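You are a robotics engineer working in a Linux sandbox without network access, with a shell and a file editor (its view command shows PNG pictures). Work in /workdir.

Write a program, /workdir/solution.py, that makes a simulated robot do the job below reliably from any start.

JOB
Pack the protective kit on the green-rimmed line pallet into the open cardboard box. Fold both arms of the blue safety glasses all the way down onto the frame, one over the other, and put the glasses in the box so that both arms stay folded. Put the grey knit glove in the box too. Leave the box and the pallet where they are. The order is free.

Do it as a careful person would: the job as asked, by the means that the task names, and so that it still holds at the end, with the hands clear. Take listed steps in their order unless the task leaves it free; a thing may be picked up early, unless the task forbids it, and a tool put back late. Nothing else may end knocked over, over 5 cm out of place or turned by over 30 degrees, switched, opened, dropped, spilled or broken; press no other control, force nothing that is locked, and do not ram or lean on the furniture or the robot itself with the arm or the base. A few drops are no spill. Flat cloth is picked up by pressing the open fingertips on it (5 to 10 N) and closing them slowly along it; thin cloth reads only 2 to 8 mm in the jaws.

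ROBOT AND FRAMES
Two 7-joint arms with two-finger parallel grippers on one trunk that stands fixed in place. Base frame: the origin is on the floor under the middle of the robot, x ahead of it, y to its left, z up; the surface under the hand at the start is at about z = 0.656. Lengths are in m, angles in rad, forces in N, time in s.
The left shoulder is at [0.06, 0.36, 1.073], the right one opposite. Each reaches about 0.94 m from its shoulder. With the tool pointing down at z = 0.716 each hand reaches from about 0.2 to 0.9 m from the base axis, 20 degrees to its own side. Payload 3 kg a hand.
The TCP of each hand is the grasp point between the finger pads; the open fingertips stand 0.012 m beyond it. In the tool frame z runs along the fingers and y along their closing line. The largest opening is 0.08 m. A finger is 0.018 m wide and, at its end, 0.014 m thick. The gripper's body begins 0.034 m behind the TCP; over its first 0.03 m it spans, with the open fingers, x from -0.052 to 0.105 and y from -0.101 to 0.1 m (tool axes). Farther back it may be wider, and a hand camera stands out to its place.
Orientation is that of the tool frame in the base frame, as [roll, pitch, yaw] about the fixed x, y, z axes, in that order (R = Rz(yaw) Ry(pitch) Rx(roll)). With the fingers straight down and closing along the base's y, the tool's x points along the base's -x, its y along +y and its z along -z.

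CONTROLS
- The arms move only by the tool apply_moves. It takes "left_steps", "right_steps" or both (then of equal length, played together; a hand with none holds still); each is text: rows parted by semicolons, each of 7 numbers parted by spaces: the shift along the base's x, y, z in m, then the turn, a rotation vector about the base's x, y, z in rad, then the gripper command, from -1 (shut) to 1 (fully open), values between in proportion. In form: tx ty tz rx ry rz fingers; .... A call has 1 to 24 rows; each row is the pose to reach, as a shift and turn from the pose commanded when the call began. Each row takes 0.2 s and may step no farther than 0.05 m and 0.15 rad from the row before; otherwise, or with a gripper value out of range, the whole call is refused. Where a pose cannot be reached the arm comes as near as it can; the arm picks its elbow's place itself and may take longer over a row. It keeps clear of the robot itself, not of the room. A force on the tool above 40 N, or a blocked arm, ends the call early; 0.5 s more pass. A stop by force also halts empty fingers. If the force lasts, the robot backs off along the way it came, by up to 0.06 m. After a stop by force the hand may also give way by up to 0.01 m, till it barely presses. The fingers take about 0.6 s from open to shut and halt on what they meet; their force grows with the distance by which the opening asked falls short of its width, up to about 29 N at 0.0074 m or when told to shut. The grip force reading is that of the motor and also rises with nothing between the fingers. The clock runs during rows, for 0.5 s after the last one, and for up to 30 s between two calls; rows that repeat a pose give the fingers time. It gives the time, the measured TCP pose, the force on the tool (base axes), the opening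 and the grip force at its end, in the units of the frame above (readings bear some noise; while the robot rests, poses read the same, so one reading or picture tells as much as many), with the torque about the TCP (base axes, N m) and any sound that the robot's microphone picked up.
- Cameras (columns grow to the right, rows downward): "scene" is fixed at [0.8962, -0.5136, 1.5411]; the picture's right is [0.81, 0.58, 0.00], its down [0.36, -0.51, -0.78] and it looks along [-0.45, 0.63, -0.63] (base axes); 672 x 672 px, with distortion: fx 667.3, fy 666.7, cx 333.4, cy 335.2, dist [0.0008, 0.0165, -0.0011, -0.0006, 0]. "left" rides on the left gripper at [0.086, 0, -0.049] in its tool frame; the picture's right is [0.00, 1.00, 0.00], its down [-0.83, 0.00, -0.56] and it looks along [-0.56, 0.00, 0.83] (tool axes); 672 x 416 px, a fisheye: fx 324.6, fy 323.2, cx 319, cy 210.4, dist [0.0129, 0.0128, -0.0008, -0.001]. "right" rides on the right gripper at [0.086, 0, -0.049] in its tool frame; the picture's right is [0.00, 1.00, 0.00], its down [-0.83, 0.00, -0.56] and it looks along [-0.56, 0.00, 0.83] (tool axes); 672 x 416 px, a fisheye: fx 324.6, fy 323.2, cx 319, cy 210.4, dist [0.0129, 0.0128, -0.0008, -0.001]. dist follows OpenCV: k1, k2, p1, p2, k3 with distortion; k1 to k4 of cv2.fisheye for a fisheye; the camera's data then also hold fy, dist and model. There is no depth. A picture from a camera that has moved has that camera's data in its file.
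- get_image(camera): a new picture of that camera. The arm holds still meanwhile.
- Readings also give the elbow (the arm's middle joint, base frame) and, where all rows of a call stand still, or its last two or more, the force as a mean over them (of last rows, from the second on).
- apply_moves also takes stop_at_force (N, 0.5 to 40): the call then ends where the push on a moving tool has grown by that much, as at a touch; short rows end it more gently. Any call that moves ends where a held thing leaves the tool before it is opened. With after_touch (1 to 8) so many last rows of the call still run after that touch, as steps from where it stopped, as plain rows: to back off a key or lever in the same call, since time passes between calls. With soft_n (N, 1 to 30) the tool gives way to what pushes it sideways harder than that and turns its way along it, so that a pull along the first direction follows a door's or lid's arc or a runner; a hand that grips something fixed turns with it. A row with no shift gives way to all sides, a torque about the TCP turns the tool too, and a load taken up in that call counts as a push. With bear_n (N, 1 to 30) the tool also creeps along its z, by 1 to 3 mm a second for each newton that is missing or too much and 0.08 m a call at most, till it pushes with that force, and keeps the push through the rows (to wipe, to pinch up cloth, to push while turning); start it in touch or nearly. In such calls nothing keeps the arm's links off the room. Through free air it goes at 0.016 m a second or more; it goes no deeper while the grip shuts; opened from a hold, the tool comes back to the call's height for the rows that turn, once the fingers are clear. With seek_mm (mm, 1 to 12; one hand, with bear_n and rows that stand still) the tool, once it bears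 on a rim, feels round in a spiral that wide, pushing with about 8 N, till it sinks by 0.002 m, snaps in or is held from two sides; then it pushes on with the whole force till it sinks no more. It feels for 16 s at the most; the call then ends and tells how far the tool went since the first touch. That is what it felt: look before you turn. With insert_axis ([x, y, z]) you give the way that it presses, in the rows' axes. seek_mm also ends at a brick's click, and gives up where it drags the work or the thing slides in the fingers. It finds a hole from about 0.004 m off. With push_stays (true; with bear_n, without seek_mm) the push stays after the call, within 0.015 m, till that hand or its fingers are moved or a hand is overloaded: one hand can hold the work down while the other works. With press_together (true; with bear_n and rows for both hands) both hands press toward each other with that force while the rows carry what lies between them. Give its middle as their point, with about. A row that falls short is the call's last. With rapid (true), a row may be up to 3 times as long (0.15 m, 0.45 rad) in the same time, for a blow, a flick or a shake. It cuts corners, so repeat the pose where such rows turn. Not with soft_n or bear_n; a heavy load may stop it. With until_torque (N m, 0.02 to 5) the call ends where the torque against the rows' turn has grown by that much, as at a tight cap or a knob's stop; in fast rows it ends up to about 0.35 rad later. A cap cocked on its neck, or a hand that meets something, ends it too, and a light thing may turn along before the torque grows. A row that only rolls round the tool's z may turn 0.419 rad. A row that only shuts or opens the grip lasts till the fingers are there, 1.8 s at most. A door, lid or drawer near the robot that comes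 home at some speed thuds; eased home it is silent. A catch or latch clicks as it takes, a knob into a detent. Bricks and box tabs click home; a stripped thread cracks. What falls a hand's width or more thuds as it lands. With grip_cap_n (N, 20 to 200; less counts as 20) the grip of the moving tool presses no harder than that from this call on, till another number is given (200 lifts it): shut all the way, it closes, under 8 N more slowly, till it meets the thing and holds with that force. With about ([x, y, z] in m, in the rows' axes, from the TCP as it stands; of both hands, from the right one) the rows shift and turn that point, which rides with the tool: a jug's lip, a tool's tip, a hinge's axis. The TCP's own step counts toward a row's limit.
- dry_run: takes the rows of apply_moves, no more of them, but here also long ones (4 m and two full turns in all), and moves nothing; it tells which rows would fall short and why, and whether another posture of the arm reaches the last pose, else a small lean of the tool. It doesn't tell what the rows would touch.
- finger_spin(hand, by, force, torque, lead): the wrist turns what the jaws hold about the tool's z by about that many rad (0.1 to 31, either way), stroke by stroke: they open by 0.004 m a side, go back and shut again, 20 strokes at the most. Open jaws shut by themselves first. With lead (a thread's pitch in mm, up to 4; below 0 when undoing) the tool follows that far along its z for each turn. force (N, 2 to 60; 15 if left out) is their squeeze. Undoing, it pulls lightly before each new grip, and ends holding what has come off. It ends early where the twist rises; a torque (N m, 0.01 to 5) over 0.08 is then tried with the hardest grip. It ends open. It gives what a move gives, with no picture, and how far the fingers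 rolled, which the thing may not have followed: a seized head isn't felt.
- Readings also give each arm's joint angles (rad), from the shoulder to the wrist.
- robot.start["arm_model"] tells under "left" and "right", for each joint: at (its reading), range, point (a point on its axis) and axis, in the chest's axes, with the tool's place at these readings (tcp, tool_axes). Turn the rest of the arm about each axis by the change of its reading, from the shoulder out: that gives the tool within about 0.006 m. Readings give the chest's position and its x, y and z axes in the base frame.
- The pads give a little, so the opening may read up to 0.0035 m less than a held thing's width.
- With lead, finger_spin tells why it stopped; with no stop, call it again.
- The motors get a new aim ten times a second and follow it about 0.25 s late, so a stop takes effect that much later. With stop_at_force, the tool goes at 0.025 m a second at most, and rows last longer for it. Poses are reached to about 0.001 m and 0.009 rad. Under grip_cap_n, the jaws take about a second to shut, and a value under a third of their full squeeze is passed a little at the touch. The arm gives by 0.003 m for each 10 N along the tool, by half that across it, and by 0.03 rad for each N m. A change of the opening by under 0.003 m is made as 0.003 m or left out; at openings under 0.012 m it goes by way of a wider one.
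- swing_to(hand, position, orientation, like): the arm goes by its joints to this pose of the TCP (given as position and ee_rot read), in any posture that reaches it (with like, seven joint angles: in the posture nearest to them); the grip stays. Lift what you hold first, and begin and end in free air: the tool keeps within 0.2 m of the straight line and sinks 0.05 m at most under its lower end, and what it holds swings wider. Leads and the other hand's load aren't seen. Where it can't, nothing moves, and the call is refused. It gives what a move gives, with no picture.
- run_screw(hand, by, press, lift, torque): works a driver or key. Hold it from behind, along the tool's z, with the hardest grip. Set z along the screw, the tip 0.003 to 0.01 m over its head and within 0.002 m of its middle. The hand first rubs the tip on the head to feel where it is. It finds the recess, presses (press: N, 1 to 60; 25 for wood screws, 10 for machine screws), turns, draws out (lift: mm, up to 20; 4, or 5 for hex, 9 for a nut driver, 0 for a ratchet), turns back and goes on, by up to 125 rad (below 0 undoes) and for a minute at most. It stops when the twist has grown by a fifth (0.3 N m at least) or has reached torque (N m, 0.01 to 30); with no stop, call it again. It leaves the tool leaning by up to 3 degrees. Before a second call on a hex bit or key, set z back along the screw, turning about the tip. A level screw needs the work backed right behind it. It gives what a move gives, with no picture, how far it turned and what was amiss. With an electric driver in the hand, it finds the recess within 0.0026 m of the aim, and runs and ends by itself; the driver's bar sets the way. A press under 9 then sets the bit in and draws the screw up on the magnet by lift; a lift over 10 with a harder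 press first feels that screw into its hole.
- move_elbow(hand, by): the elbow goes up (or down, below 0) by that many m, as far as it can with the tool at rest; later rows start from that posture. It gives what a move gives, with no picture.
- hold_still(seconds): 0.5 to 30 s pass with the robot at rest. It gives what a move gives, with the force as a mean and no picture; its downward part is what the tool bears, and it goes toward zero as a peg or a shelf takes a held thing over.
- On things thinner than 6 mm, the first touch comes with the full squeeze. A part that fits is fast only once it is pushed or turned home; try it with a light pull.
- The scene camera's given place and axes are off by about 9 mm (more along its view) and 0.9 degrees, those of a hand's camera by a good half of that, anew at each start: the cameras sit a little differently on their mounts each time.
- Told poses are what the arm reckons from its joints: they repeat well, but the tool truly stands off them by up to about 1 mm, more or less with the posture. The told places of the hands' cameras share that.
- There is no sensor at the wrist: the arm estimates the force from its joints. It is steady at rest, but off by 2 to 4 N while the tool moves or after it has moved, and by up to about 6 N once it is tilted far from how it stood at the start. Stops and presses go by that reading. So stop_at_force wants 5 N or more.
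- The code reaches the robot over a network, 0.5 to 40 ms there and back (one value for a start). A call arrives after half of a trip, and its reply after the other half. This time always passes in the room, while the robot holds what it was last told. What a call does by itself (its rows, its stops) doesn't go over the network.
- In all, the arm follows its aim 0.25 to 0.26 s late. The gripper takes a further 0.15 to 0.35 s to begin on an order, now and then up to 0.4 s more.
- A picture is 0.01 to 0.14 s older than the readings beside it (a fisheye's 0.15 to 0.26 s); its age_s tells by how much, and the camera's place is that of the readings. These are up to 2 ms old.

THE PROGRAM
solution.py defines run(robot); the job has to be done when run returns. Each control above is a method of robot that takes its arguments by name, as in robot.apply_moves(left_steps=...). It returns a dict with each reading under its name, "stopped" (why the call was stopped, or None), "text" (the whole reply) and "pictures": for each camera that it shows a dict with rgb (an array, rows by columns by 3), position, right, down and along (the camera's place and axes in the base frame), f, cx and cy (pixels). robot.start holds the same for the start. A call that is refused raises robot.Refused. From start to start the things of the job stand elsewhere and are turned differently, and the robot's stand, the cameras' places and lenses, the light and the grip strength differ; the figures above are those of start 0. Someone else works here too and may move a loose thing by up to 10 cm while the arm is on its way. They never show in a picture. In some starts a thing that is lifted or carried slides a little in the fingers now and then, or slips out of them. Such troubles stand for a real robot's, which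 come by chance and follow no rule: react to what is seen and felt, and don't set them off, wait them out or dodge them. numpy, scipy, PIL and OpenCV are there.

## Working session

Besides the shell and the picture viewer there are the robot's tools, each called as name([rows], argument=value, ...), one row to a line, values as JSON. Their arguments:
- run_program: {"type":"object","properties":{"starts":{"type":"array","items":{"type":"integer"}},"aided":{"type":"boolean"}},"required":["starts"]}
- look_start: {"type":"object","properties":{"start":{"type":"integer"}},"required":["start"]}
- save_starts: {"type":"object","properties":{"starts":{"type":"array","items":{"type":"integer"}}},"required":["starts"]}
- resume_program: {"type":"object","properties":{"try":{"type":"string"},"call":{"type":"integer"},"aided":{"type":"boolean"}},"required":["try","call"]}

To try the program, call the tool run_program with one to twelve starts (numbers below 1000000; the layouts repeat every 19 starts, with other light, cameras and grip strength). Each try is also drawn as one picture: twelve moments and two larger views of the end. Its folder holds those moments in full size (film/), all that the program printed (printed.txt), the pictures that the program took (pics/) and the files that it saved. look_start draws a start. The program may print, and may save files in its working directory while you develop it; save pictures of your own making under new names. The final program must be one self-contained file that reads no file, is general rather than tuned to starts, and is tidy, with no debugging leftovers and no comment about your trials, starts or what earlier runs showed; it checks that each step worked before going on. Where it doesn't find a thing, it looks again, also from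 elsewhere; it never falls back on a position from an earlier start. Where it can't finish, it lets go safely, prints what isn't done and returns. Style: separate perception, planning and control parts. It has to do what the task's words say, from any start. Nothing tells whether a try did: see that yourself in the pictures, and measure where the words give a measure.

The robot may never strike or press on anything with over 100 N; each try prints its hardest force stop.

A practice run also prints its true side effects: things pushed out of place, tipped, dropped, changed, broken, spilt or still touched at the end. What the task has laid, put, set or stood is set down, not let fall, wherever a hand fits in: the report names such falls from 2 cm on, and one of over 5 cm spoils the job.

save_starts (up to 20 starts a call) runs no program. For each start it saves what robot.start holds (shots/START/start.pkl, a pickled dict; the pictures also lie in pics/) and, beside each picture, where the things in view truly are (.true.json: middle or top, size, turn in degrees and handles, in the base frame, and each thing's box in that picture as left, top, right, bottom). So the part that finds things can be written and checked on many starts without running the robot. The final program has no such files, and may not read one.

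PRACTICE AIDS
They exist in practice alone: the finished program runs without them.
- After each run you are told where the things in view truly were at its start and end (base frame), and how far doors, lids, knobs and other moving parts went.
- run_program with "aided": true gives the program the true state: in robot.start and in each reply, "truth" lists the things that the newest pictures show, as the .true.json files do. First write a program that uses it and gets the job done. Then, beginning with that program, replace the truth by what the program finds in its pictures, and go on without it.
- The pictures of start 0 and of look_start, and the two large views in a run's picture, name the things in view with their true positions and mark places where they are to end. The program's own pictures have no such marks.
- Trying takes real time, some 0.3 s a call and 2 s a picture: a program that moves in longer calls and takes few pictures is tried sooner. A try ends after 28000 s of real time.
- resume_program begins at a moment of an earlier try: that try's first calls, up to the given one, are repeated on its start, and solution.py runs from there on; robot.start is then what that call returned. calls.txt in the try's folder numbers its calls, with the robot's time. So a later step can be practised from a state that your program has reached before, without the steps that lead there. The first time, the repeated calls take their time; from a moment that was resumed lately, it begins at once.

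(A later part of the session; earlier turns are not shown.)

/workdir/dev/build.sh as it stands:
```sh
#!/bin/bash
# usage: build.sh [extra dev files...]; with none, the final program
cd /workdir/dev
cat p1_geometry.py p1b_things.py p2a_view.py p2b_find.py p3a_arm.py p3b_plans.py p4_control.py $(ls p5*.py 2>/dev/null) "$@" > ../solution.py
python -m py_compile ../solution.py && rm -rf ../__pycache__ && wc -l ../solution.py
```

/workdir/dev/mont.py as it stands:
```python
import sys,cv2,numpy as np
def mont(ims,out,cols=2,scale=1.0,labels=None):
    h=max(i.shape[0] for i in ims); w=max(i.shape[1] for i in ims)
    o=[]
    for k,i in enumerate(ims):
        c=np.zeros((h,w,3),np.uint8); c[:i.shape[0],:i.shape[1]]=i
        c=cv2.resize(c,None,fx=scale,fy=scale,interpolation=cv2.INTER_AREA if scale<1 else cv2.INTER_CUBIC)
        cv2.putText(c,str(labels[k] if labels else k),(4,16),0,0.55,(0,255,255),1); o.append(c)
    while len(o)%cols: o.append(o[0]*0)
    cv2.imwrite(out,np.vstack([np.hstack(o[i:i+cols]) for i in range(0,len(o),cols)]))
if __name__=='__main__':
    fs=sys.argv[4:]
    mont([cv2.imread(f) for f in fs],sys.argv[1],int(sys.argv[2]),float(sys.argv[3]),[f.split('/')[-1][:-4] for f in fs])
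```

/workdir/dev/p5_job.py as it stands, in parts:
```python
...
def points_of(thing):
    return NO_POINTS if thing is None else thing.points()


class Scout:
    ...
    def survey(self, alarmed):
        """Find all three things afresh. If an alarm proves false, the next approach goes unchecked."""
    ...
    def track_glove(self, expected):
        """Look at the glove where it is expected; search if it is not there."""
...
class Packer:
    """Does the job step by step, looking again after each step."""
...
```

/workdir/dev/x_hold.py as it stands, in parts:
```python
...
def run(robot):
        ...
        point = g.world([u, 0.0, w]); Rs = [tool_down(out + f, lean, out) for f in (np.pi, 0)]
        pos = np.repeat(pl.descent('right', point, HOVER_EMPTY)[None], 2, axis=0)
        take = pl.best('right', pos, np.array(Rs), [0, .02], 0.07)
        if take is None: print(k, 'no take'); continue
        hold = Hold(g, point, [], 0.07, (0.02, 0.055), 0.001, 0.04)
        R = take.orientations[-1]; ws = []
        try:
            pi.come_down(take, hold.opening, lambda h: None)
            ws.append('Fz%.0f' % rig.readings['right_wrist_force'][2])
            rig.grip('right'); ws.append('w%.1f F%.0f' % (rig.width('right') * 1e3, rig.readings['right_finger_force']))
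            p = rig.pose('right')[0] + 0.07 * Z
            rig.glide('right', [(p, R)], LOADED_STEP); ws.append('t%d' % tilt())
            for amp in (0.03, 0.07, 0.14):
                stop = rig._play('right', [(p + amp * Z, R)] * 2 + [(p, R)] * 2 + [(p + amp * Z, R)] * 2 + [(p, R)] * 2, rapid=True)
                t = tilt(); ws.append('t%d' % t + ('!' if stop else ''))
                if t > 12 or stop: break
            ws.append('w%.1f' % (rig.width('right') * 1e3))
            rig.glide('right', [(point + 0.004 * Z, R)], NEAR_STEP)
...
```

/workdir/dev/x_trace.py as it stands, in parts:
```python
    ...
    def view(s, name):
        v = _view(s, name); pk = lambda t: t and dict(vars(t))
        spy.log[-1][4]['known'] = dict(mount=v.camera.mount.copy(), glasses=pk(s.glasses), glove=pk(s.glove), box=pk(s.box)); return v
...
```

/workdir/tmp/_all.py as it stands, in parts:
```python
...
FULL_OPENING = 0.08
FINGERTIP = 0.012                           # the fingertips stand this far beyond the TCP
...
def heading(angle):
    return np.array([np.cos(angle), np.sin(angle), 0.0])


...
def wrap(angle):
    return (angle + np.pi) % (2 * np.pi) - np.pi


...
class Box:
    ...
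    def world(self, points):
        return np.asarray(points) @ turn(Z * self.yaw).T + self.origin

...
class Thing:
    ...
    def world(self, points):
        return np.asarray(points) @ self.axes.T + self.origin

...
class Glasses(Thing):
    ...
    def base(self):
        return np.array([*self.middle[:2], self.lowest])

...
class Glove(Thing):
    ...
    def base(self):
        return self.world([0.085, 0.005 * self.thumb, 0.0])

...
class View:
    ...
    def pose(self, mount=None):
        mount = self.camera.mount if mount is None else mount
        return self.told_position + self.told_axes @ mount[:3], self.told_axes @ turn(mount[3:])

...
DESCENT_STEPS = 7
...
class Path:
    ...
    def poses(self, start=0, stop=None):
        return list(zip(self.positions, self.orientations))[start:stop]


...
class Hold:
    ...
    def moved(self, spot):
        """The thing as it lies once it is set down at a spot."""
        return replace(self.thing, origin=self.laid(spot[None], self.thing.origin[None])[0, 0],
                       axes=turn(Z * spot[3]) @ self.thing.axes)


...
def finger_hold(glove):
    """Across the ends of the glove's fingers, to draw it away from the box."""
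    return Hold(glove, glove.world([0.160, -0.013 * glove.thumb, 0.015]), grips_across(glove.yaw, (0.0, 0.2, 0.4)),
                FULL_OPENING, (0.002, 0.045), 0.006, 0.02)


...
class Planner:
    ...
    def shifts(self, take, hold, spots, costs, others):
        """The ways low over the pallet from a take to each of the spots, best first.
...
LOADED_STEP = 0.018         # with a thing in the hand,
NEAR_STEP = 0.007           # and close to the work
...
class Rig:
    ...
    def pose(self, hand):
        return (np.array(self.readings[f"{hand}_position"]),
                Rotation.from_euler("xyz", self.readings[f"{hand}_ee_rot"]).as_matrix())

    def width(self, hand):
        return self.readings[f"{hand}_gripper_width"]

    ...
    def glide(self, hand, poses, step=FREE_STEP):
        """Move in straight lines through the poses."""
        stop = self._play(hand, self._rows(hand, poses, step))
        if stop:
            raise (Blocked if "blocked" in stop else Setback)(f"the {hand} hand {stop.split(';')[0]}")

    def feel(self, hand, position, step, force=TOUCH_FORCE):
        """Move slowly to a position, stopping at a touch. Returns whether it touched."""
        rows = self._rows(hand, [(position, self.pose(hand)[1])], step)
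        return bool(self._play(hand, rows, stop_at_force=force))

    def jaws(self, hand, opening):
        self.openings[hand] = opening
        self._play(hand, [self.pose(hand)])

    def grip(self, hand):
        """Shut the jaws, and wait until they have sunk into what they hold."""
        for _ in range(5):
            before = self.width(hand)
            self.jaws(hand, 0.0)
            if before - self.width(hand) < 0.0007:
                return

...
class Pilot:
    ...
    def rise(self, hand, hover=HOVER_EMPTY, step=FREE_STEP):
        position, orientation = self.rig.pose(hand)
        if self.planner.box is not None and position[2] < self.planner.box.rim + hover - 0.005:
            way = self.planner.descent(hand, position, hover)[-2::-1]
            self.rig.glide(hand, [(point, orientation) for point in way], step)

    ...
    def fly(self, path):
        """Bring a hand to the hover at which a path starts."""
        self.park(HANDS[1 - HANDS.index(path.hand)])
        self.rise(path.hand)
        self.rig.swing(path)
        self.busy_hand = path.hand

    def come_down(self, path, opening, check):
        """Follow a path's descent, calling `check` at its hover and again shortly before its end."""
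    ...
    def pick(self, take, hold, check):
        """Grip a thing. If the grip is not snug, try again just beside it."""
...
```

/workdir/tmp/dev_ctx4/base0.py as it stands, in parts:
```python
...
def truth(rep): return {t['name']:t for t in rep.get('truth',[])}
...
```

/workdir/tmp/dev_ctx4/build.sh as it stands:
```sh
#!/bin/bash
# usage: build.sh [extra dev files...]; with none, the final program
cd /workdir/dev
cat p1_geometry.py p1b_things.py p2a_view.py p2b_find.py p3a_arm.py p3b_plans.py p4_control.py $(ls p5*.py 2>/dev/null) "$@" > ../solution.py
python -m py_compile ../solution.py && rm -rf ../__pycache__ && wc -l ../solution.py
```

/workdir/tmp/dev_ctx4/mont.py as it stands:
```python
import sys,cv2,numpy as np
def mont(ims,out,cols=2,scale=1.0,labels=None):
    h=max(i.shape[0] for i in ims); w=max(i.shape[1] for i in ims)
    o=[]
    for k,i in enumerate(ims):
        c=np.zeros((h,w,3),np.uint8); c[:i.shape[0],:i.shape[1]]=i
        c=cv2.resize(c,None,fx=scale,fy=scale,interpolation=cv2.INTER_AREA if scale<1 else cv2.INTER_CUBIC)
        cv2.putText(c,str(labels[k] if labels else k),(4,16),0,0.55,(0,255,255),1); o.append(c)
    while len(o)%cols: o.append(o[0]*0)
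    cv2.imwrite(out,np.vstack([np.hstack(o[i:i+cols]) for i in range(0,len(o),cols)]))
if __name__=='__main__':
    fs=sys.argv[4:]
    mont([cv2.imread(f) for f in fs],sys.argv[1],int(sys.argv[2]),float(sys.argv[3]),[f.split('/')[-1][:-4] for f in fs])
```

```bash
cd /workdir; grep -l "" runs/*/trace.txt 2>/dev/null | wc -l; grep -h -A14 ">shift" runs/*/trace.txt | grep -E ">shift" | cut -c1-200 | tail -40; grep -l "at\[0.1[0-9]" runs/*/trace.txt; cat dev/tr.sh
```

```text
94
 55.6 #43  >shift r[[ 0.553 -0.029  0.848] s20]r[[ 0.583 -0.149  0.848] s76] at[0.072 0.021 0.127] turn0
169.7 #100 >shift r[[ 0.692 -0.177  0.737] s8]r[[ 0.482 -0.207  0.749] s50] at[ 0.043 -0.     0.017] turn0
172.9 #100 >shift r[[ 0.644 -0.176  0.737] s4]r[[ 0.434 -0.176  0.749] s75] at[ 0.043 -0.     0.017] turn0
191.8 #121 >shift r[[ 0.644 -0.176  0.737] s20]r[[ 0.434 -0.176  0.749] s72] at[ 0.043 -0.     0.017] turn0
 54.5 #43  >shift r[[ 0.555 -0.027  0.847] s20]r[[ 0.585 -0.147  0.847] s76] at[0.072 0.021 0.127] turn0
180.8 #112 >shift r[[ 0.693 -0.127  0.737] s-6]r[[ 0.483 -0.127  0.749] s50] at[ 0.043 -0.     0.017] turn0
261.1 #168 >shift r[[ 0.644 -0.128  0.737] s14]r[[ 0.608 -0.179  0.749] s68] at[0.043 0.    0.017] turn30
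246.6 #153 >shift l[[0.56  0.17  0.748] s15]l[[0.566 0.168 0.749] s23] at[-0.052 -0.     0.021] turn-1
341.1 #210 >shift l[[0.515 0.268 0.743] s-3]l[[0.504 0.256 0.755] s10] at[ 0.043 -0.     0.017] turn5
244.9 #160 >shift r[[0.487 0.147 0.747] s-18]r[[0.483 0.153 0.748] s15] at[0.052 0.    0.021] turn1
352.6 #219 >shift r[[0.556 0.247 0.743] s3]r[[0.52  0.247 0.755] s15] at[ 0.043 -0.     0.017] turn3
270.8 #162 >shift l[[0.722 0.136 0.747] s-2]l[[0.723 0.139 0.748] s6] at[ 0.052 -0.     0.021] turn-0
330.1 #202 >shift r[[ 0.695 -0.125  0.737] s8]r[[ 0.515 -0.155  0.749] s58] at[0.043 0.    0.017] turn0
440.4 #265 >shift l[[0.818 0.167 0.743] s3]l[[0.813 0.155 0.755] s4] at[0.043 0.    0.017] turn1
241.0 #152 >shift l[[0.527 0.11  0.747] s4]l[[0.523 0.109 0.748] s10] at[-0.052  0.     0.021] turn0
331.1 #210 >shift l[[0.416 0.116 0.743] s3]l[[0.412 0.108 0.755] s2] at[0.043 0.    0.017] turn3
300.1 #187 >shift r[[ 0.645 -0.128  0.737] s14]r[[ 0.555 -0.23   0.749] s65] at[0.043 0.    0.017] turn60
301.3 #182 >shift r[[ 0.644 -0.176  0.737] s20]r[[ 0.434 -0.176  0.749] s73] at[0.043 0.    0.017] turn0
450.9 #282 >shift r[[ 0.575 -0.421  0.737] s20]r[[ 0.595 -0.2    0.749] s64] at[ 0.043 -0.     0.017] turn60
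504.7 #319 >shift r[[ 0.567 -0.429  0.737] s20]r[[ 0.569 -0.227  0.749] s66] at[ 0.043 -0.     0.017] turn30
560.8 #356 >shift r[[ 0.571 -0.423  0.737] s20]r[[ 0.592 -0.202  0.749] s65] at[ 0.043 -0.     0.017] turn60
614.6 #393 >shift r[[ 0.567 -0.43   0.737] s20]r[[ 0.569 -0.228  0.749] s65] at[0.043 0.    0.017] turn30
670.0 #430 >shift r[[ 0.57  -0.425  0.737] s20]r[[ 0.572 -0.223  0.749] s67] at[0.043 0.    0.017] turn30
176.7 #101 >shift r[[ 0.642 -0.126  0.735] s7]r[[ 0.55  -0.232  0.749] s64] at[0.04  0.    0.014] turn60
197.8 #116 >shift r[[ 0.691 -0.174  0.735] s20]r[[ 0.481 -0.174  0.749] s76] at[0.04  0.    0.014] turn0
166.2 #98  >shift r[[ 0.776 -0.21   0.735] s20]r[[ 0.566 -0.21   0.741] s67] at[ 0.16  -0.013  0.015] turn0
240.6 #144 >shift r[[ 0.691 -0.124  0.734] s7]r[[ 0.539 -0.229  0.748] s61] at[0.04  0.    0.014] turn60
 55.4 #43  >shift r[[ 0.555 -0.026  0.847] s20]r[[ 0.585 -0.146  0.847] s76] at[0.072 0.021 0.127] turn0
284.4 #162 >shift r[[ 0.643 -0.126  0.734] s7]r[[ 0.552 -0.231  0.748] s63] at[ 0.04  -0.     0.014] turn60
172.6 #100 >shift r[[ 0.691 -0.124  0.734] s7]r[[ 0.538 -0.229  0.748] s61] at[ 0.04  -0.     0.014] turn60
171.8 #100 >shift r[[ 0.642 -0.124  0.734] s7]r[[ 0.462 -0.154  0.748] s83] at[0.04  0.    0.014] turn0
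175.2 #103 >shift r[[ 0.691 -0.123  0.736] s10]r[[ 0.538 -0.228  0.748] s82] at[0.04  0.    0.014] turn60
178.2 #103 >shift r[[ 0.642 -0.175  0.735] s16]r[[ 0.432 -0.175  0.749] s93] at[ 0.04  -0.     0.014] turn0
178.3 #103 >shift r[[ 0.642 -0.175  0.736] s1]r[[ 0.432 -0.175  0.748] s93] at[ 0.04  -0.     0.014] turn0
175.6 #103 >shift r[[ 0.642 -0.124  0.736] s12]r[[ 0.551 -0.229  0.748] s84] at[ 0.04  -0.     0.014] turn60
192.1 #103 >shift r[[ 0.691 -0.175  0.735] s20]r[[ 0.481 -0.175  0.749] s97] at[0.04  0.    0.014] turn0
218.0 #120 >shift r[[ 0.693 -0.175  0.735] s20]r[[ 0.483 -0.175  0.749] s97] at[ 0.04  -0.     0.014] turn0
219.2 #120 >shift r[[ 0.691 -0.175  0.735] s20]r[[ 0.481 -0.175  0.749] s97] at[0.04  0.    0.014] turn0
239.4 #120 >shift r[[ 0.692 -0.175  0.734] s20]r[[ 0.482 -0.175  0.748] s96] at[ 0.04  -0.     0.014] turn0
346.3 #184 >shift r[[ 0.692 -0.175  0.735] s20]r[[ 0.482 -0.175  0.749] s97] at[ 0.04  -0.     0.014] turn0
#!/bin/bash
# compact trace: tr.sh run [from_time] [to_time]
awk -v a=${2:-0} -v b=${3:-9999} '$1+0>=a && $1+0<=b' /workdir/runs/$1/trace.txt | grep -v "examine_gl\|  check_gl.* TRUE" | sed 's/  */ /g; s/; the commanded pose.*//; s/up\[ *-*0\.[0-9]* *-*0\.0*[0-9] *1\. *\]//; s/up\[ *-*0\. *-*0\. *1\. *\]//' | cut -c1-170
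```

```bash
cd /workdir && cat > dev/x_finger.py <<'EOF'


# ---------------- dev only: finger-hold experiment ----------------
VARIANTS = [(0.160, 0.006, 0.0), (0.170, 0.006, 0.0), (0.160, 0.025, 0.0), (0.160, 0.006, 0.03), (0.174, 0.006, 0.0), (0.166, 0.02, 0.0),
            (0.156, 0.006, 0.0), (0.170, 0.02, 0.0), (0.156, 0.025, 0.0), (0.166, 0.006, 0.0)]
def experiment(self):
    scout, rig, pl, pilot = self.scout, self.rig, self.planner, self.pilot
    out = open('exp.txt', 'w')
    scout.survey(False)
    home = scout.glove.base.copy(); yaw0 = scout.glove.yaw
    for k, (x, lift, slide) in enumerate(VARIANTS):
        glove = scout.glove
        if glove is None:
            print('glove lost', file=out, flush=True); return
        hold = replace(finger_hold(glove), point=glove.world([x, -0.013 * glove.thumb, 0.015]), release_lift=lift, carry_lift=max(0.02, lift))
        others = points_of(scout.glasses)
        takes = pl.takes('right', hold, others)
        goal = home + (k % 2 == 0) * np.array([-0.08, -0.02, 0])
        spots = np.array([[*goal, wrap(yaw0 - glove.yaw)]])
        moves = [(t, s) for t in takes[:3] for _, s in pl.shifts(t, hold, spots, [0.0], others)]
        if not moves:
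            print('no way', file=out, flush=True); return
        take, put = moves[0]
        log = ['x%.3f lift%.3f slide%.2f' % (x, lift, slide), 'z%s' % take.orientations[-1][:, 2].round(2)]
        try:
            pilot.pick(take, hold, lambda h: None)
            log.append('w%.4f' % rig.width('right'))
            rig.glide('right', put.poses(0), LOADED_STEP)
            log.append('w%.4f' % rig.width('right'))
        except Setback as e:
            log.append(str(e))
        way = heading(yaw0)
        for attempt in range(4):
            p, o = rig.pose('right')
            rig.jaws('right', FULL_OPENING)
            rig.glide('right', [(p + way * slide, o), (np.r_[(p + way * slide)[:2], scout.table + 0.065], o)], NEAR_STEP)
            scout.view('right')
            rig.grip('right')
            stuck = rig.width('right') > 0.002
            log.append('STUCK%.4f' % rig.width('right') if stuck else 'free')
            if not stuck: break
            rig.glide('right', [(np.r_[rig.pose('right')[0][:2], scout.table + (0.021, 0.045, 0.021)[attempt % 3]], o)], NEAR_STEP)
            slide = (0.03, 0.0, 0.03)[attempt % 3]
        rig.jaws('right', FULL_OPENING)
        pilot.rise('right')
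        expected = hold.moved(spots[0])
        scout.track_glove(expected)
        if scout.glove is not None:
            log.append('off%s %.0fd' % (((scout.glove.base - expected.base) @ expected.axes * 1000).round()[:2], np.degrees(wrap(scout.glove.yaw - expected.yaw))))
        print(*log, file=out, flush=True)
Packer.work = experiment
EOF
dev/build.sh x_finger.py x_log.py x_trace.py
```

```text
2027 ../solution.py
```

run_program(starts=[7,159], aided=true)

```text
start 7: the program ran to its end; ended at 347 s after 219 calls; force stops 0; side effects: none; picture: runs/041_start7/film.png
truly, at the start (base frame, m): glasses left arm middle [0.382, -0.173, 0.82], turned to 0.0 degrees (shut 0.0, open 88.0); glasses right arm middle [0.278, -0.073, 0.82], turned to 0.0 degrees (shut 0.0, open 88.0); safety glasses middle [0.341, -0.113, 0.74], turned 133.0 degrees; open carton top [0.592, 0.152, 0.726], turned -90.0 degrees; knit glove middle [0.688, -0.203, 0.733]; open cardboard box middle [0.589, 0.15, 0.84], turned -90.0 degrees
truly, at the end (base frame, m): glasses left arm middle [0.382, -0.183, 0.82], turned to 0.0 degrees (shut 0.0, open 88.0); glasses right arm middle [0.278, -0.083, 0.82], turned to 0.0 degrees (shut 0.0, open 88.0); safety glasses middle [0.341, -0.123, 0.74], turned 133.0 degrees; open carton top [0.592, 0.142, 0.726], turned -91.0 degrees; knit glove middle [0.691, -0.2, 0.733]; open cardboard box middle [0.589, 0.14, 0.84], turned -91.0 degrees; second core drill carriage lock middle [0.554, 0.808, 1.094], turned to 0.0 degrees (shut 0.0, open 180.0)
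truly, parts that move: glasses left arm turns from 0 (shut) to 88 (open) degrees: 0 at the start, 0 to 0 on the way, 0 at the end; glasses right arm turns from 0 (shut) to 88 (open) degrees: 0 at the start, 0 to 0 on the way, 0 at the end; second core drill carriage lock turns from 0 (shut) to 180 (open) degrees: 0 at the start, 0 to 0 on the way, 0 at the end; first pallet turntable turns from 0 (shut) to 360 (open) degrees: 0 at the start, -0.2 to 0 on the way, -0.1 at the end; conveyor roller turns from 0 (shut) to 360 (open) degrees: 0 at the start, -26.2 to 0 on the way, -23.3 at the end; conveyor roller turns from 0 (shut) to 360 (open) degrees: 0 at the start, -26.2 to 0 on the way, -23.3 at the end; conveyor roller turns from 0 (shut) to 360 (open) degrees: 0 at the start, -26.2 to 0 on the way, -23.3 at the end; conveyor roller turns from 0 (shut) to 360 (open) degrees: 0 at the start, 0 to 0 on the way, 0 at the end
Not done: the glasses are not seen to be folded; the glasses are not seen in the box; the glove is not seen in the box.

start 159: the program crashed; ended at 70 s after 45 calls; force stops 1, the hardest at 40 N; side effects: old glove is still touched; picture: runs/041_start159/film.png
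truly, at the start (base frame, m): glasses left arm middle [0.382, -0.173, 0.82], turned to 0.0 degrees (shut 0.0, open 88.0); glasses right arm middle [0.278, -0.073, 0.82], turned to 0.0 degrees (shut 0.0, open 88.0); safety glasses middle [0.341, -0.113, 0.74], turned 133.0 degrees; open carton top [0.592, 0.152, 0.726], turned -90.0 degrees; knit glove middle [0.688, -0.203, 0.733]; open cardboard box middle [0.589, 0.15, 0.84], turned -90.0 degrees
truly, at the end (base frame, m): glasses left arm middle [0.382, -0.173, 0.82], turned to 0.0 degrees (shut 0.0, open 88.0); glasses right arm middle [0.278, -0.073, 0.82], turned to 0.0 degrees (shut 0.0, open 88.0); safety glasses middle [0.341, -0.112, 0.74], turned 133.0 degrees; open carton top [0.592, 0.152, 0.726], turned -91.0 degrees; knit glove middle [0.613, -0.209, 0.733]; open cardboard box middle [0.589, 0.15, 0.84], turned -91.0 degrees; conveyor roller middle [0.645, -0.29, 0.637], turned to 0.2 degrees (shut 0.0, open 360.0); conveyor roller middle [0.645, -0.165, 0.637], turned to 0.2 degrees (shut 0.0, open 360.0); conveyor roller middle [0.645, -0.415, 0.637], turned to 0.0 degrees (shut 0.0, open 360.0); conveyor roller middle [0.645, -0.04, 0.637], turned to 0.2 degrees (shut 0.0, open 360.0); first pallet turntable middle [0.645, -0.01, 0.708], turned to -0.1 degrees (shut 0.0, open 360.0); line pallet middle [0.645, -0.01, 0.672], turned 0.0 degrees; conveyor roller middle [0.645, -0.54, 0.637], turned to 0.0 degrees (shut 0.0, open 360.0); conveyor roller middle [0.645, -0.665, 0.637], turned to 0.0 degrees (shut 0.0, open 360.0)
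truly, parts that move: glasses left arm turns from 0 (shut) to 88 (open) degrees: 0 at the start, 0 to 0 on the way, 0 at the end; glasses right arm turns from 0 (shut) to 88 (open) degrees: 0 at the start, 0 to 0 on the way, 0 at the end; first pallet turntable turns from 0 (shut) to 360 (open) degrees: 0 at the start, -0.1 to 0 on the way, -0.1 at the end; conveyor roller turns from 0 (shut) to 360 (open) degrees: 0 at the start, 0 to 0.2 on the way, 0.2 at the end; conveyor roller turns from 0 (shut) to 360 (open) degrees: 0 at the start, 0 to 0.2 on the way, 0.2 at the end; conveyor roller turns from 0 (shut) to 360 (open) degrees: 0 at the start, 0 to 0.2 on the way, 0.2 at the end; conveyor roller turns from 0 (shut) to 360 (open) degrees: 0 at the start, 0 to 0 on the way, 0 at the end; conveyor roller turns from 0 (shut) to 360 (open) degrees: 0 at the start, 0 to 0 on the way, 0 at the end
Traceback (most recent call last):
  File "solution.py", line 2025, in run
    try: _run(spy)
         ~~~~^^^^^
  File "solution.py", line 1885, in run
    packer.work()
    ~~~~~~~~~~~^^
  File "solution.py", line 1924, in experiment
    rig.glide('right', [(p + way * slide, o), (np.r_[(p + way * slide)[:2], scout.table + 0.065], o)], NEAR_STEP)
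    ~~~~~~~~~^^^^^^^^^^^^^^^^^^^^^^^^^^^^^^^^^^^^^^^^^^^^^^^^^^^^^^^^^^^^^^^^^^^^^^^^^^^^^^^^^^^^^^^^^^^^^^^^^^^^
  File "solution.py", line 1379, in glide
    raise (Blocked if "blocked" in stop else Setback)(f"the {hand} hand {stop.split(';')[0]}")
<run_path>.Setback: the right hand stopped in row 3 (right hand): the force on the tool passed its limit at 40 N (the readings are from after the stop)
```

```bash
cd /workdir && cat runs/041_start7/exp.txt; echo; cat runs/041_start159/exp.txt; dev/tr.sh 041_start159 45 | tail -20; tail -12 runs/041_start159/calls.txt; ls runs/041_start159/pics | grep png | tail -4; grep -E "STOP|feel" runs/041_start7/trace.txt | cut -c1-150
```

```text
x0.160 lift0.006 slide0.00 z[ 0.  0. -1.] w0.0076 w0.0072 free off[-5. 14.] -8d
x0.170 lift0.006 slide0.00 z[ 0.  0. -1.] w0.0032 w0.0032 free off[-11. -71.] 25d
x0.160 lift0.025 slide0.00 z[ 0.  0. -1.] w0.0061 w0.0043 free off[-8.  7.] -7d
x0.160 lift0.006 slide0.03 z[ 0.  0. -1.] w0.0061 w0.0040 free off[-12.  10.] -9d
x0.174 lift0.006 slide0.00 z[ 0.  0. -1.] w0.0076 w0.0076 STUCK0.0022 free off[-4. 26.] -20d
x0.166 lift0.020 slide0.00 z[ 0.  0. -1.] w0.0061 w0.0061 STUCK0.0036 STUCK0.0025 free off[26. 20.] -30d
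x0.156 lift0.006 slide0.00 z[ 0.  0. -1.] w0.0068 w0.0068 STUCK0.0040 STUCK0.0036 STUCK0.0036 STUCK0.0032 off[71. 69.] 169d
no way

 49.8 #35 track_glove V[ 0.609 -0.149 0.72 ] y-38 t1 mid[ 0.679 -0.197 0.72 ] TRUE [0.688, -0.203, 0.733] pic8
 58.5 #39 feel False left0.0019 F[-0.7, -3.3, 2.3] w0.0799 clr83
 60.0 #40 feel False left0.0021 F[-0.6, -3.2, 5.1] w0.0799 clr83
 63.9 #42 grip w0.0045 z0.7409
 63.9 #42 check_grip w0.0045 z0.741
 70.1 #45 STOP stopped in row 3 (right hand): the force on the tool passed its limit at 40 N (the readings are from after the stop)
 70.1 #45 Traceback (most recent call last):
 70.1 #45 END cpu 7
34 49.8 s hold_still
35 49.8 s get_image
36 51.6 s swing_to
37 52.3 s apply_moves
38 55.6 s apply_moves
39 58.5 s apply_moves
40 60.0 s apply_moves
41 63.1 s apply_moves
42 63.9 s apply_moves
43 66.3 s apply_moves
44 69.2 s apply_moves
45 70.1 s apply_moves
026_left.png
031_left.png
036_left.png
042_right.png
 61.9 #39  feel False left0.0025 F[0.0, 1.3, 4.9] w0.0799 clr87
 63.7 #40  feel False left0.0025 F[0.3, 2.4, 8.4] w0.0799 clr87
 94.4 #59  feel False left0.0020 F[-0.2, -0.5, 4.8] w0.0799 clr103
 96.0 #60  feel False left0.0015 F[-0.2, -0.2, 8.5] w0.0799 clr103
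127.4 #79  feel False left0.0017 F[-0.4, 0.6, 4.0] w0.0799 clr107
128.9 #80  feel False left0.0014 F[0.9, 1.7, 6.2] w0.0799 clr108
158.4 #99  feel False left0.0025 F[-0.5, -0.6, 5.4] w0.0799 clr90
160.1 #100 feel False left0.0019 F[-0.6, -0.8, 9.0] w0.0799 clr91
194.3 #119 feel False left0.0013 F[0.2, 0.3, 3.1] w0.0799 clr76
195.9 #120 feel False left0.0017 F[0.4, 0.0, 5.6] w0.0799 clr76
239.5 #146 feel False left0.0011 F[-1.1, -0.1, 4.1] w0.0799 clr93
241.0 #147 feel False left0.0009 F[-2.5, -0.6, 6.7] w0.0799 clr91
290.5 #180 feel False left0.0033 F[-1.1, -0.8, 6.9] w0.0796 clr85
292.4 #181 feel False left0.0027 F[-3.0, -1.9, 12.7] w0.0796 clr85
```

```bash
cd /workdir && P=runs/041_start7/pics; ls $P | grep png | tr '\n' ' '; F=$(ls $P/*right.png | tail -19 | head -18); python dev/mont.py /tmp/m.png 3 0.62 $F; python - <<'EOF'
import cv2
a=cv2.imread('/workdir/runs/041_start159/film.png'); cv2.imwrite('/tmp/e.png',a[600:])
EOF
```

```text
000_left.png 000_right.png 000_scene.png 006_right.png 011_right.png 015_right.png 022_left.png 026_left.png 031_left.png 036_left.png 042_right.png 058_right.png 067_right.png 083_right.png 092_right.png 107_right.png 116_right.png 131_right.png 140_right.png 154_right.png 162_right.png 170_right.png 184_right.png 192_right.png 199_right.png 208_right.png 222_right.png 229_right.png 237_right.png 244_right.png 254_right.png 
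```

View /tmp/m.png

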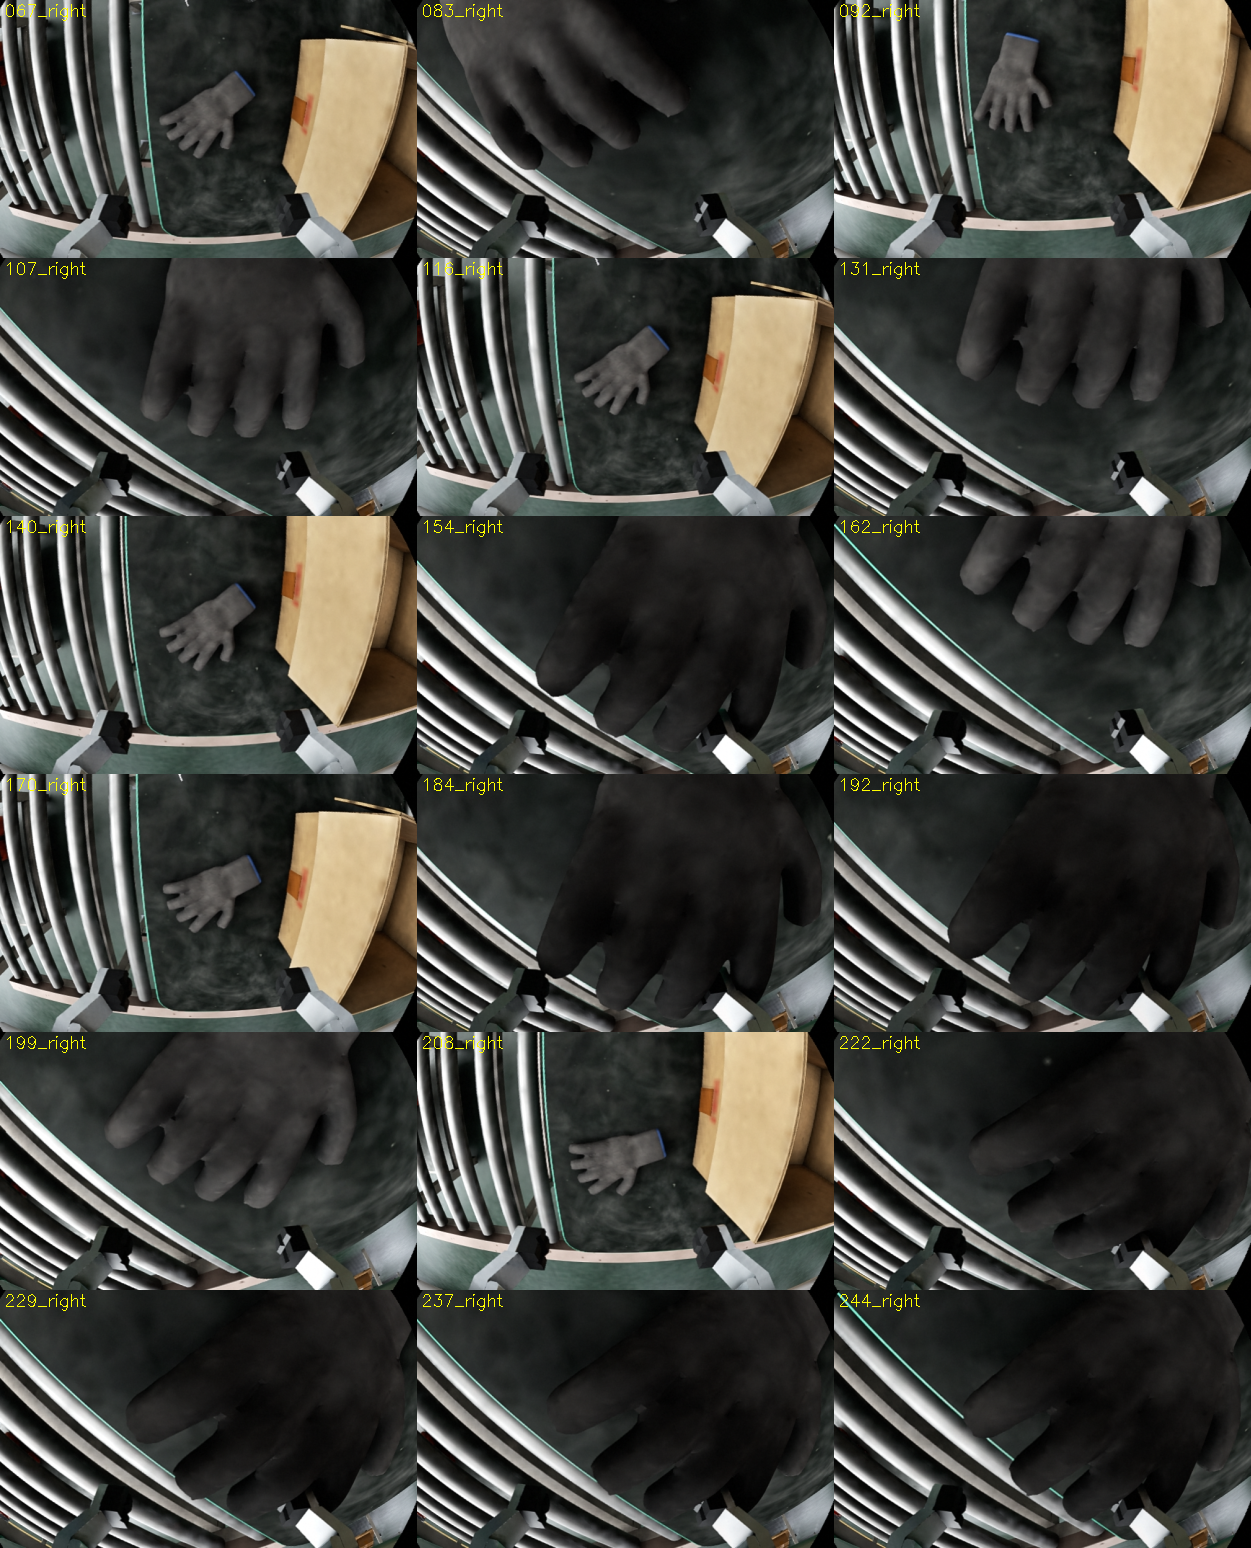

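View /tmp/e.png

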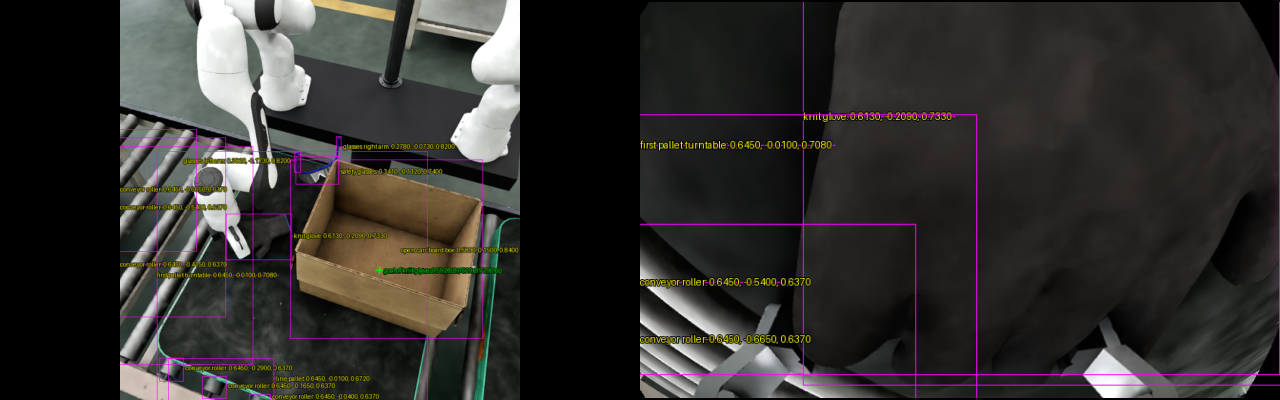

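```bash
cd /workdir; cat > dev/x_drag.py <<'EOF'


# ---------------- dev only: drag experiment ----------------
VARIANTS = [(0.085, 0.020, 0.03), (0.085, 0.016, 0.03), (0.085, 0.012, 0.03), (0.12, 0.016, 0.04), (0.12, 0.012, 0.04), (0.15, 0.012, 0.04),
            (0.085, 0.016, 0.0), (0.12, 0.012, 0.0)]
def experiment(self):
    scout, rig, pl, pilot = self.scout, self.rig, self.planner, self.pilot
    out = open('exp.txt', 'w')
    scout.survey(False)
    home = scout.glove.base.copy(); yaw0 = scout.glove.yaw
    for k, (x, h, opening) in enumerate(VARIANTS):
        glove = scout.glove
        if glove is None:
            print('glove lost', file=out, flush=True); return
        hold = replace(finger_hold(glove), point=glove.world([x, 0, h + FINGERTIP]), release_lift=0, carry_lift=0, opening=opening)
        others = points_of(scout.glasses)
        takes = pl.takes('right', hold, others)
        goal = home + (k % 2 == 0) * np.array([-0.06, 0.05, 0])
        spots = np.array([[*goal, wrap(yaw0 - glove.yaw)]])
        moves = [(t, s) for t in takes[:3] for _, s in pl.shifts(t, hold, spots, [0.0], others)]
        if not moves:
            print('no way', file=out, flush=True); continue
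        take, put = moves[0]
        log = ['x%.3f h%.3f open%.2f' % (x, h, opening), 'z%s' % take.orientations[-1][:, 2].round(2)]
        b0 = rig.robot.truth['open carton']['top']
        pilot.fly(take); rig.jaws('right', opening)
        rig.glide('right', take.poses(1, DESCENT_STEPS - 1))
        end, o = take.poses()[-1]
        rig.glide('right', [(np.r_[end[:2], scout.table + 0.045], o)], NEAR_STEP)
        F = lambda: np.array(rig.readings['right_wrist_force'])
        F0 = F()
        t = rig.feel('right', end, 0.002, 12)
        log.append('touch%d dF%s dz%.4f' % (t, (F() - F0).round(1), rig.pose('right')[0][2] - end[2]))
        ps = put.poses(0)
        rig.glide('right', ps[:3], NEAR_STEP); log.append('mid%s' % (F() - F0).round(1))
        rig.glide('right', ps[3:], NEAR_STEP)
        p, o = rig.pose('right')
        rig.glide('right', [(p + 0.04 * Z, o)], NEAR_STEP)
        pilot.rise('right')
        expected = hold.moved(spots[0])
        scout.track_glove(expected)
        if scout.glove is not None:
            log.append('want%s got%s %.0fd' % (((expected.base - glove.base) * 1000).round()[:2], ((scout.glove.base - glove.base) * 1000).round()[:2], np.degrees(wrap(scout.glove.yaw - expected.yaw))))
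        log.append('box%s' % ((np.array(rig.robot.truth['open carton']['top']) - b0) * 1000).round()[:2])
        print(*log, file=out, flush=True)
Packer.work = experiment
EOF
dev/build.sh x_drag.py x_log.py x_trace.py
```

```text
2022 ../solution.py
```

run_program(starts=[7], aided=true)

```text
start 7: the program ran to its end; ended at 170 s after 101 calls; force stops 0; side effects: none; picture: runs/042_start7/film.png
truly, at the start (base frame, m): glasses left arm middle [0.382, -0.173, 0.82], turned to 0.0 degrees (shut 0.0, open 88.0); glasses right arm middle [0.278, -0.073, 0.82], turned to 0.0 degrees (shut 0.0, open 88.0); safety glasses middle [0.341, -0.113, 0.74], turned 133.0 degrees; open carton top [0.592, 0.152, 0.726], turned -90.0 degrees; knit glove middle [0.688, -0.203, 0.733]; open cardboard box middle [0.589, 0.15, 0.84], turned -90.0 degrees
truly, at the end (base frame, m): glasses left arm middle [0.385, -0.159, 0.82], turned to 0.0 degrees (shut 0.0, open 88.0); glasses right arm middle [0.279, -0.06, 0.82], turned to 0.0 degrees (shut 0.0, open 88.0); safety glasses middle [0.343, -0.099, 0.74], turned 134.0 degrees; open carton top [0.589, 0.17, 0.726], turned -90.0 degrees; knit glove middle [0.673, -0.205, 0.733]; open cardboard box middle [0.587, 0.168, 0.84], turned -90.0 degrees; second core drill carriage lock middle [0.554, 0.808, 1.094], turned to 0.0 degrees (shut 0.0, open 180.0)
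truly, parts that move: glasses left arm turns from 0 (shut) to 88 (open) degrees: 0 at the start, 0 to 0 on the way, 0 at the end; glasses right arm turns from 0 (shut) to 88 (open) degrees: 0 at the start, 0 to 0 on the way, 0 at the end; second core drill carriage lock turns from 0 (shut) to 180 (open) degrees: 0 at the start, 0 to 0 on the way, 0 at the end; first pallet turntable turns from 0 (shut) to 360 (open) degrees: 0 at the start, -13.8 to 1 on the way, 1 at the end; conveyor roller turns from 0 (shut) to 360 (open) degrees: 0 at the start, 0 to 128.8 on the way, 43.3 at the end; conveyor roller turns from 0 (shut) to 360 (open) degrees: 0 at the start, 0 to 111 on the way, 44.7 at the end; conveyor roller turns from 0 (shut) to 360 (open) degrees: 0 at the start, 0 to 128.8 on the way, 43.3 at the end; conveyor roller turns from 0 (shut) to 360 (open) degrees: 0 at the start, 0 to 0 on the way, 0 at the end
Not done: the glasses are not seen to be folded; the glasses are not seen in the box; the glove is not seen in the box.
```

```bash
cd /workdir && cat runs/042_start7/exp.txt
```

```text
no way
x0.085 h0.016 open0.03 z[ 0.  0. -1.] touch0 dF[0.1 1.3 7.3] dz0.0035 mid[-0.4  0.   9.7] want[0. 0.] got[ 0. -0.] 0d box[0. 0.]
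no way
x0.120 h0.016 open0.04 z[ 0.  0. -1.] touch0 dF[-1.   0.5  4.7] dz0.0025 mid[-1.3 -0.4  7. ] want[-0.  0.] got[-0.  0.] 0d box[0. 0.]
x0.120 h0.012 open0.04 z[ 0.  0. -1.] touch0 dF[-1.1 -0.4  8. ] dz0.0047 mid[ 5.5 -2.6 10.9] want[-60.  50.] got[-59.  53.] -3d box[40. 64.]
x0.150 h0.012 open0.04 z[ 0.  0. -1.] touch0 dF[-0.2 -0.7  4.9] dz0.0025 mid[-4.8  2.1  5.6] want[ 59. -53.] got[-18. -33.] 9d box[  0. -14.]
no way
x0.120 h0.012 open0.00 z[ 0.  0. -1.] touch0 dF[ 2.1 -0.2  8.7] dz0.0031 mid[-3.9  0.9  9.2] want[ 77. -21.] got[ 61. -26.] 19d box[-43. -32.]
```

```bash
cd /workdir; cat > dev/x_finger2.py <<'EOF'


# ---------------- dev only: gentle finger-hold experiment ----------------
VARIANTS = [(0.168, 0.045, 0.004), (0.168, 0.055, 0.004), (0.172, 0.035, 0.004), (0.164, 0.05, 0.004), (0.172, 0.025, 0.004), (0.168, 0.035, 0.01),
            (0.176, 0.025, 0.004), (0.164, 0.06, 0.004)]
def experiment(self):
    scout, rig, pl, pilot = self.scout, self.rig, self.planner, self.pilot
    out = open('exp.txt', 'w')
    scout.survey(False)
    home = scout.glove.base.copy(); yaw0 = scout.glove.yaw
    for k, (x, shut, lift) in enumerate(VARIANTS):
        glove = scout.glove
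        if glove is None:
            print('glove lost', file=out, flush=True); return
        hold = replace(finger_hold(glove), point=glove.world([x, -0.013 * glove.thumb, 0.015]), release_lift=0.002, carry_lift=lift)
        others = points_of(scout.glasses)
        takes = pl.takes('right', hold, others)
        goal = home + (k % 2 == 0) * np.array([-0.10, -0.0, 0])
        spots = np.array([[*goal, wrap(yaw0 - glove.yaw)]])
        moves = [(t, s) for t in takes[:3] for _, s in pl.shifts(t, hold, spots, [0.0], others)]
        if not moves:
            print('no way', file=out, flush=True); continue
        take, put = moves[0]
        log = ['x%.3f shut%.3f lift%.3f' % (x, shut, lift), 'z%s' % take.orientations[-1][:, 2].round(2)]
        b0 = rig.robot.truth['open carton']['top']
        pilot.come_down(take, hold.opening, lambda h: None)
        log.append('F%s' % rig.readings['right_wrist_force'])
        scout.view('right')
        rig.jaws('right', shut)
        log.append('w%.4f f%.1f' % (rig.width('right'), rig.readings['right_finger_force']))
        rig.glide('right', put.poses(0), NEAR_STEP)
        scout.view('right')
        way = heading(yaw0); slide = 0
        for attempt in range(3):
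            p, o = rig.pose('right')
            rig.jaws('right', FULL_OPENING)
            rig.glide('right', [(p + way * slide, o), (np.r_[(p + way * slide)[:2], scout.table + 0.065], o)], NEAR_STEP)
            scout.view('right')
            rig.grip('right')
            stuck = rig.width('right') > 0.0015
            log.append('STUCK%.4f' % rig.width('right') if stuck else 'free')
            if not stuck: break
            rig.glide('right', [(np.r_[rig.pose('right')[0][:2], scout.table + 0.025], o)], NEAR_STEP)
            slide = 0.03
        rig.jaws('right', FULL_OPENING)
        pilot.rise('right')
        expected = hold.moved(spots[0])
        scout.track_glove(expected)
        if scout.glove is not None:
            log.append('want%s got%s %.0fd' % (((expected.base - glove.base) * 1000).round()[:2], ((scout.glove.base - glove.base) * 1000).round()[:2], np.degrees(wrap(scout.glove.yaw - expected.yaw))))
        log.append('box%s' % ((np.array(rig.robot.truth['open carton']['top']) - b0) * 1000).round()[:2])
        print(*log, file=out, flush=True)
Packer.work = experiment
EOF
dev/build.sh x_finger2.py x_log.py x_trace.py
```

```text
2029 ../solution.py
```

run_program(starts=[7], aided=true)

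```text
start 7: the program ran to its end; ended at 329 s after 220 calls; force stops 1, the hardest at 40 N; side effects: none; picture: runs/043_start7/film.png
truly, at the start (base frame, m): glasses left arm middle [0.382, -0.173, 0.82], turned to 0.0 degrees (shut 0.0, open 88.0); glasses right arm middle [0.278, -0.073, 0.82], turned to 0.0 degrees (shut 0.0, open 88.0); safety glasses middle [0.341, -0.113, 0.74], turned 133.0 degrees; open carton top [0.592, 0.152, 0.726], turned -90.0 degrees; knit glove middle [0.688, -0.203, 0.733]; open cardboard box middle [0.589, 0.15, 0.84], turned -90.0 degrees
truly, at the end (base frame, m): glasses left arm middle [0.336, 0.035, 0.82], turned to 0.0 degrees (shut 0.0, open 88.0); glasses right arm middle [0.31, 0.177, 0.82], turned to 0.0 degrees (shut 0.0, open 88.0); safety glasses middle [0.338, 0.108, 0.74], turned 97.0 degrees; open carton top [0.697, 0.177, 0.726], turned -126.0 degrees; knit glove middle [0.612, -0.18, 0.733]; open cardboard box middle [0.693, 0.177, 0.84], turned -126.0 degrees; second core drill carriage lock middle [0.554, 0.809, 1.094], turned to 0.0 degrees (shut 0.0, open 180.0)
truly, parts that move: glasses left arm turns from 0 (shut) to 88 (open) degrees: 0 at the start, 0 to 0 on the way, 0 at the end; glasses right arm turns from 0 (shut) to 88 (open) degrees: 0 at the start, 0 to 0 on the way, 0 at the end; second core drill carriage lock turns from 0 (shut) to 180 (open) degrees: 0 at the start, 0 to 0 on the way, 0 at the end; first pallet turntable turns from 0 (shut) to 360 (open) degrees: 0 at the start, -35.8 to 0 on the way, -35.7 at the end; conveyor roller turns from 0 (shut) to 360 (open) degrees: 0 at the start, -0.3 to 55.5 on the way, 55.4 at the end; conveyor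 roller turns from 0 (shut) to 360 (open) degrees: 0 at the start, -0.3 to 55.5 on the way, 55.4 at the end; conveyor roller turns from 0 (shut) to 360 (open) degrees: 0 at the start, -0.3 to 55.5 on the way, 55.4 at the end; conveyor roller turns from 0 (shut) to 360 (open) degrees: 0 at the start, 0 to 0 on the way, 0 at the end
Not done: the glasses are not seen to be folded; the glasses are not seen in the box; the glove is not seen in the box.
```

```bash
cd /workdir && cat runs/043_start7/exp.txt; P=runs/043_start7/pics; F=$(ls $P/*right.png | tail -n +6 | awk 'NR%4!=0' | head -18); python dev/mont.py /tmp/m.png 3 0.62 $F
```

```text
x0.168 shut0.045 lift0.004 z[ 0.  0. -1.] F[0.3, 1.4, 6.9] w0.0432 f1.6 free want[-100.    0.] got[-82.  27.] -24d box[62. 22.]
x0.168 shut0.055 lift0.004 z[ 0.  0. -1.] F[0.2, -0.5, 6.0] w0.0554 f1.6 free want[ 82. -27.] got[15.  3.] -23d box[0. 0.]
x0.172 shut0.035 lift0.004 z[ 0.  0. -1.] F[-1.6, 0.2, 5.7] w0.0331 f1.1 free want[-34. -29.] got[-32. -21.] -5d box[0. 0.]
x0.164 shut0.050 lift0.004 z[ 0.  0. -1.] F[0.1, -0.8, 9.0] w0.0493 f2.6 free want[99. -8.] got[-21.  -3.] 6d box[-1.  1.]
x0.172 shut0.025 lift0.004 z[ 0.  0. -1.] F[-0.4, 1.0, 5.9] w0.0230 f1.2 free want[19. -5.] got[41. 33.] -29d box[ 0. -2.]
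x0.168 shut0.035 lift0.010 z[ 0.  0. -1.] F[-4.0, -1.2, 8.6] w0.0346 f2.3 free want[ 78. -38.] got[ 72. -37.] -5d box[0. 1.]
x0.176 shut0.025 lift0.004 z[ 0.  0. -1.] F[2.6, -0.3, 5.0] w0.0259 f0.6 free want[-94.  -1.] got[-66.  32.] -31d box[44.  3.]
x0.164 shut0.060 lift0.004 z[ 0.  0. -1.] F[-2.7, -1.0, 9.4] w0.0590 f2.3 free want[ 72. -33.] got[-5. -7.] -13d box[0. 0.]
```

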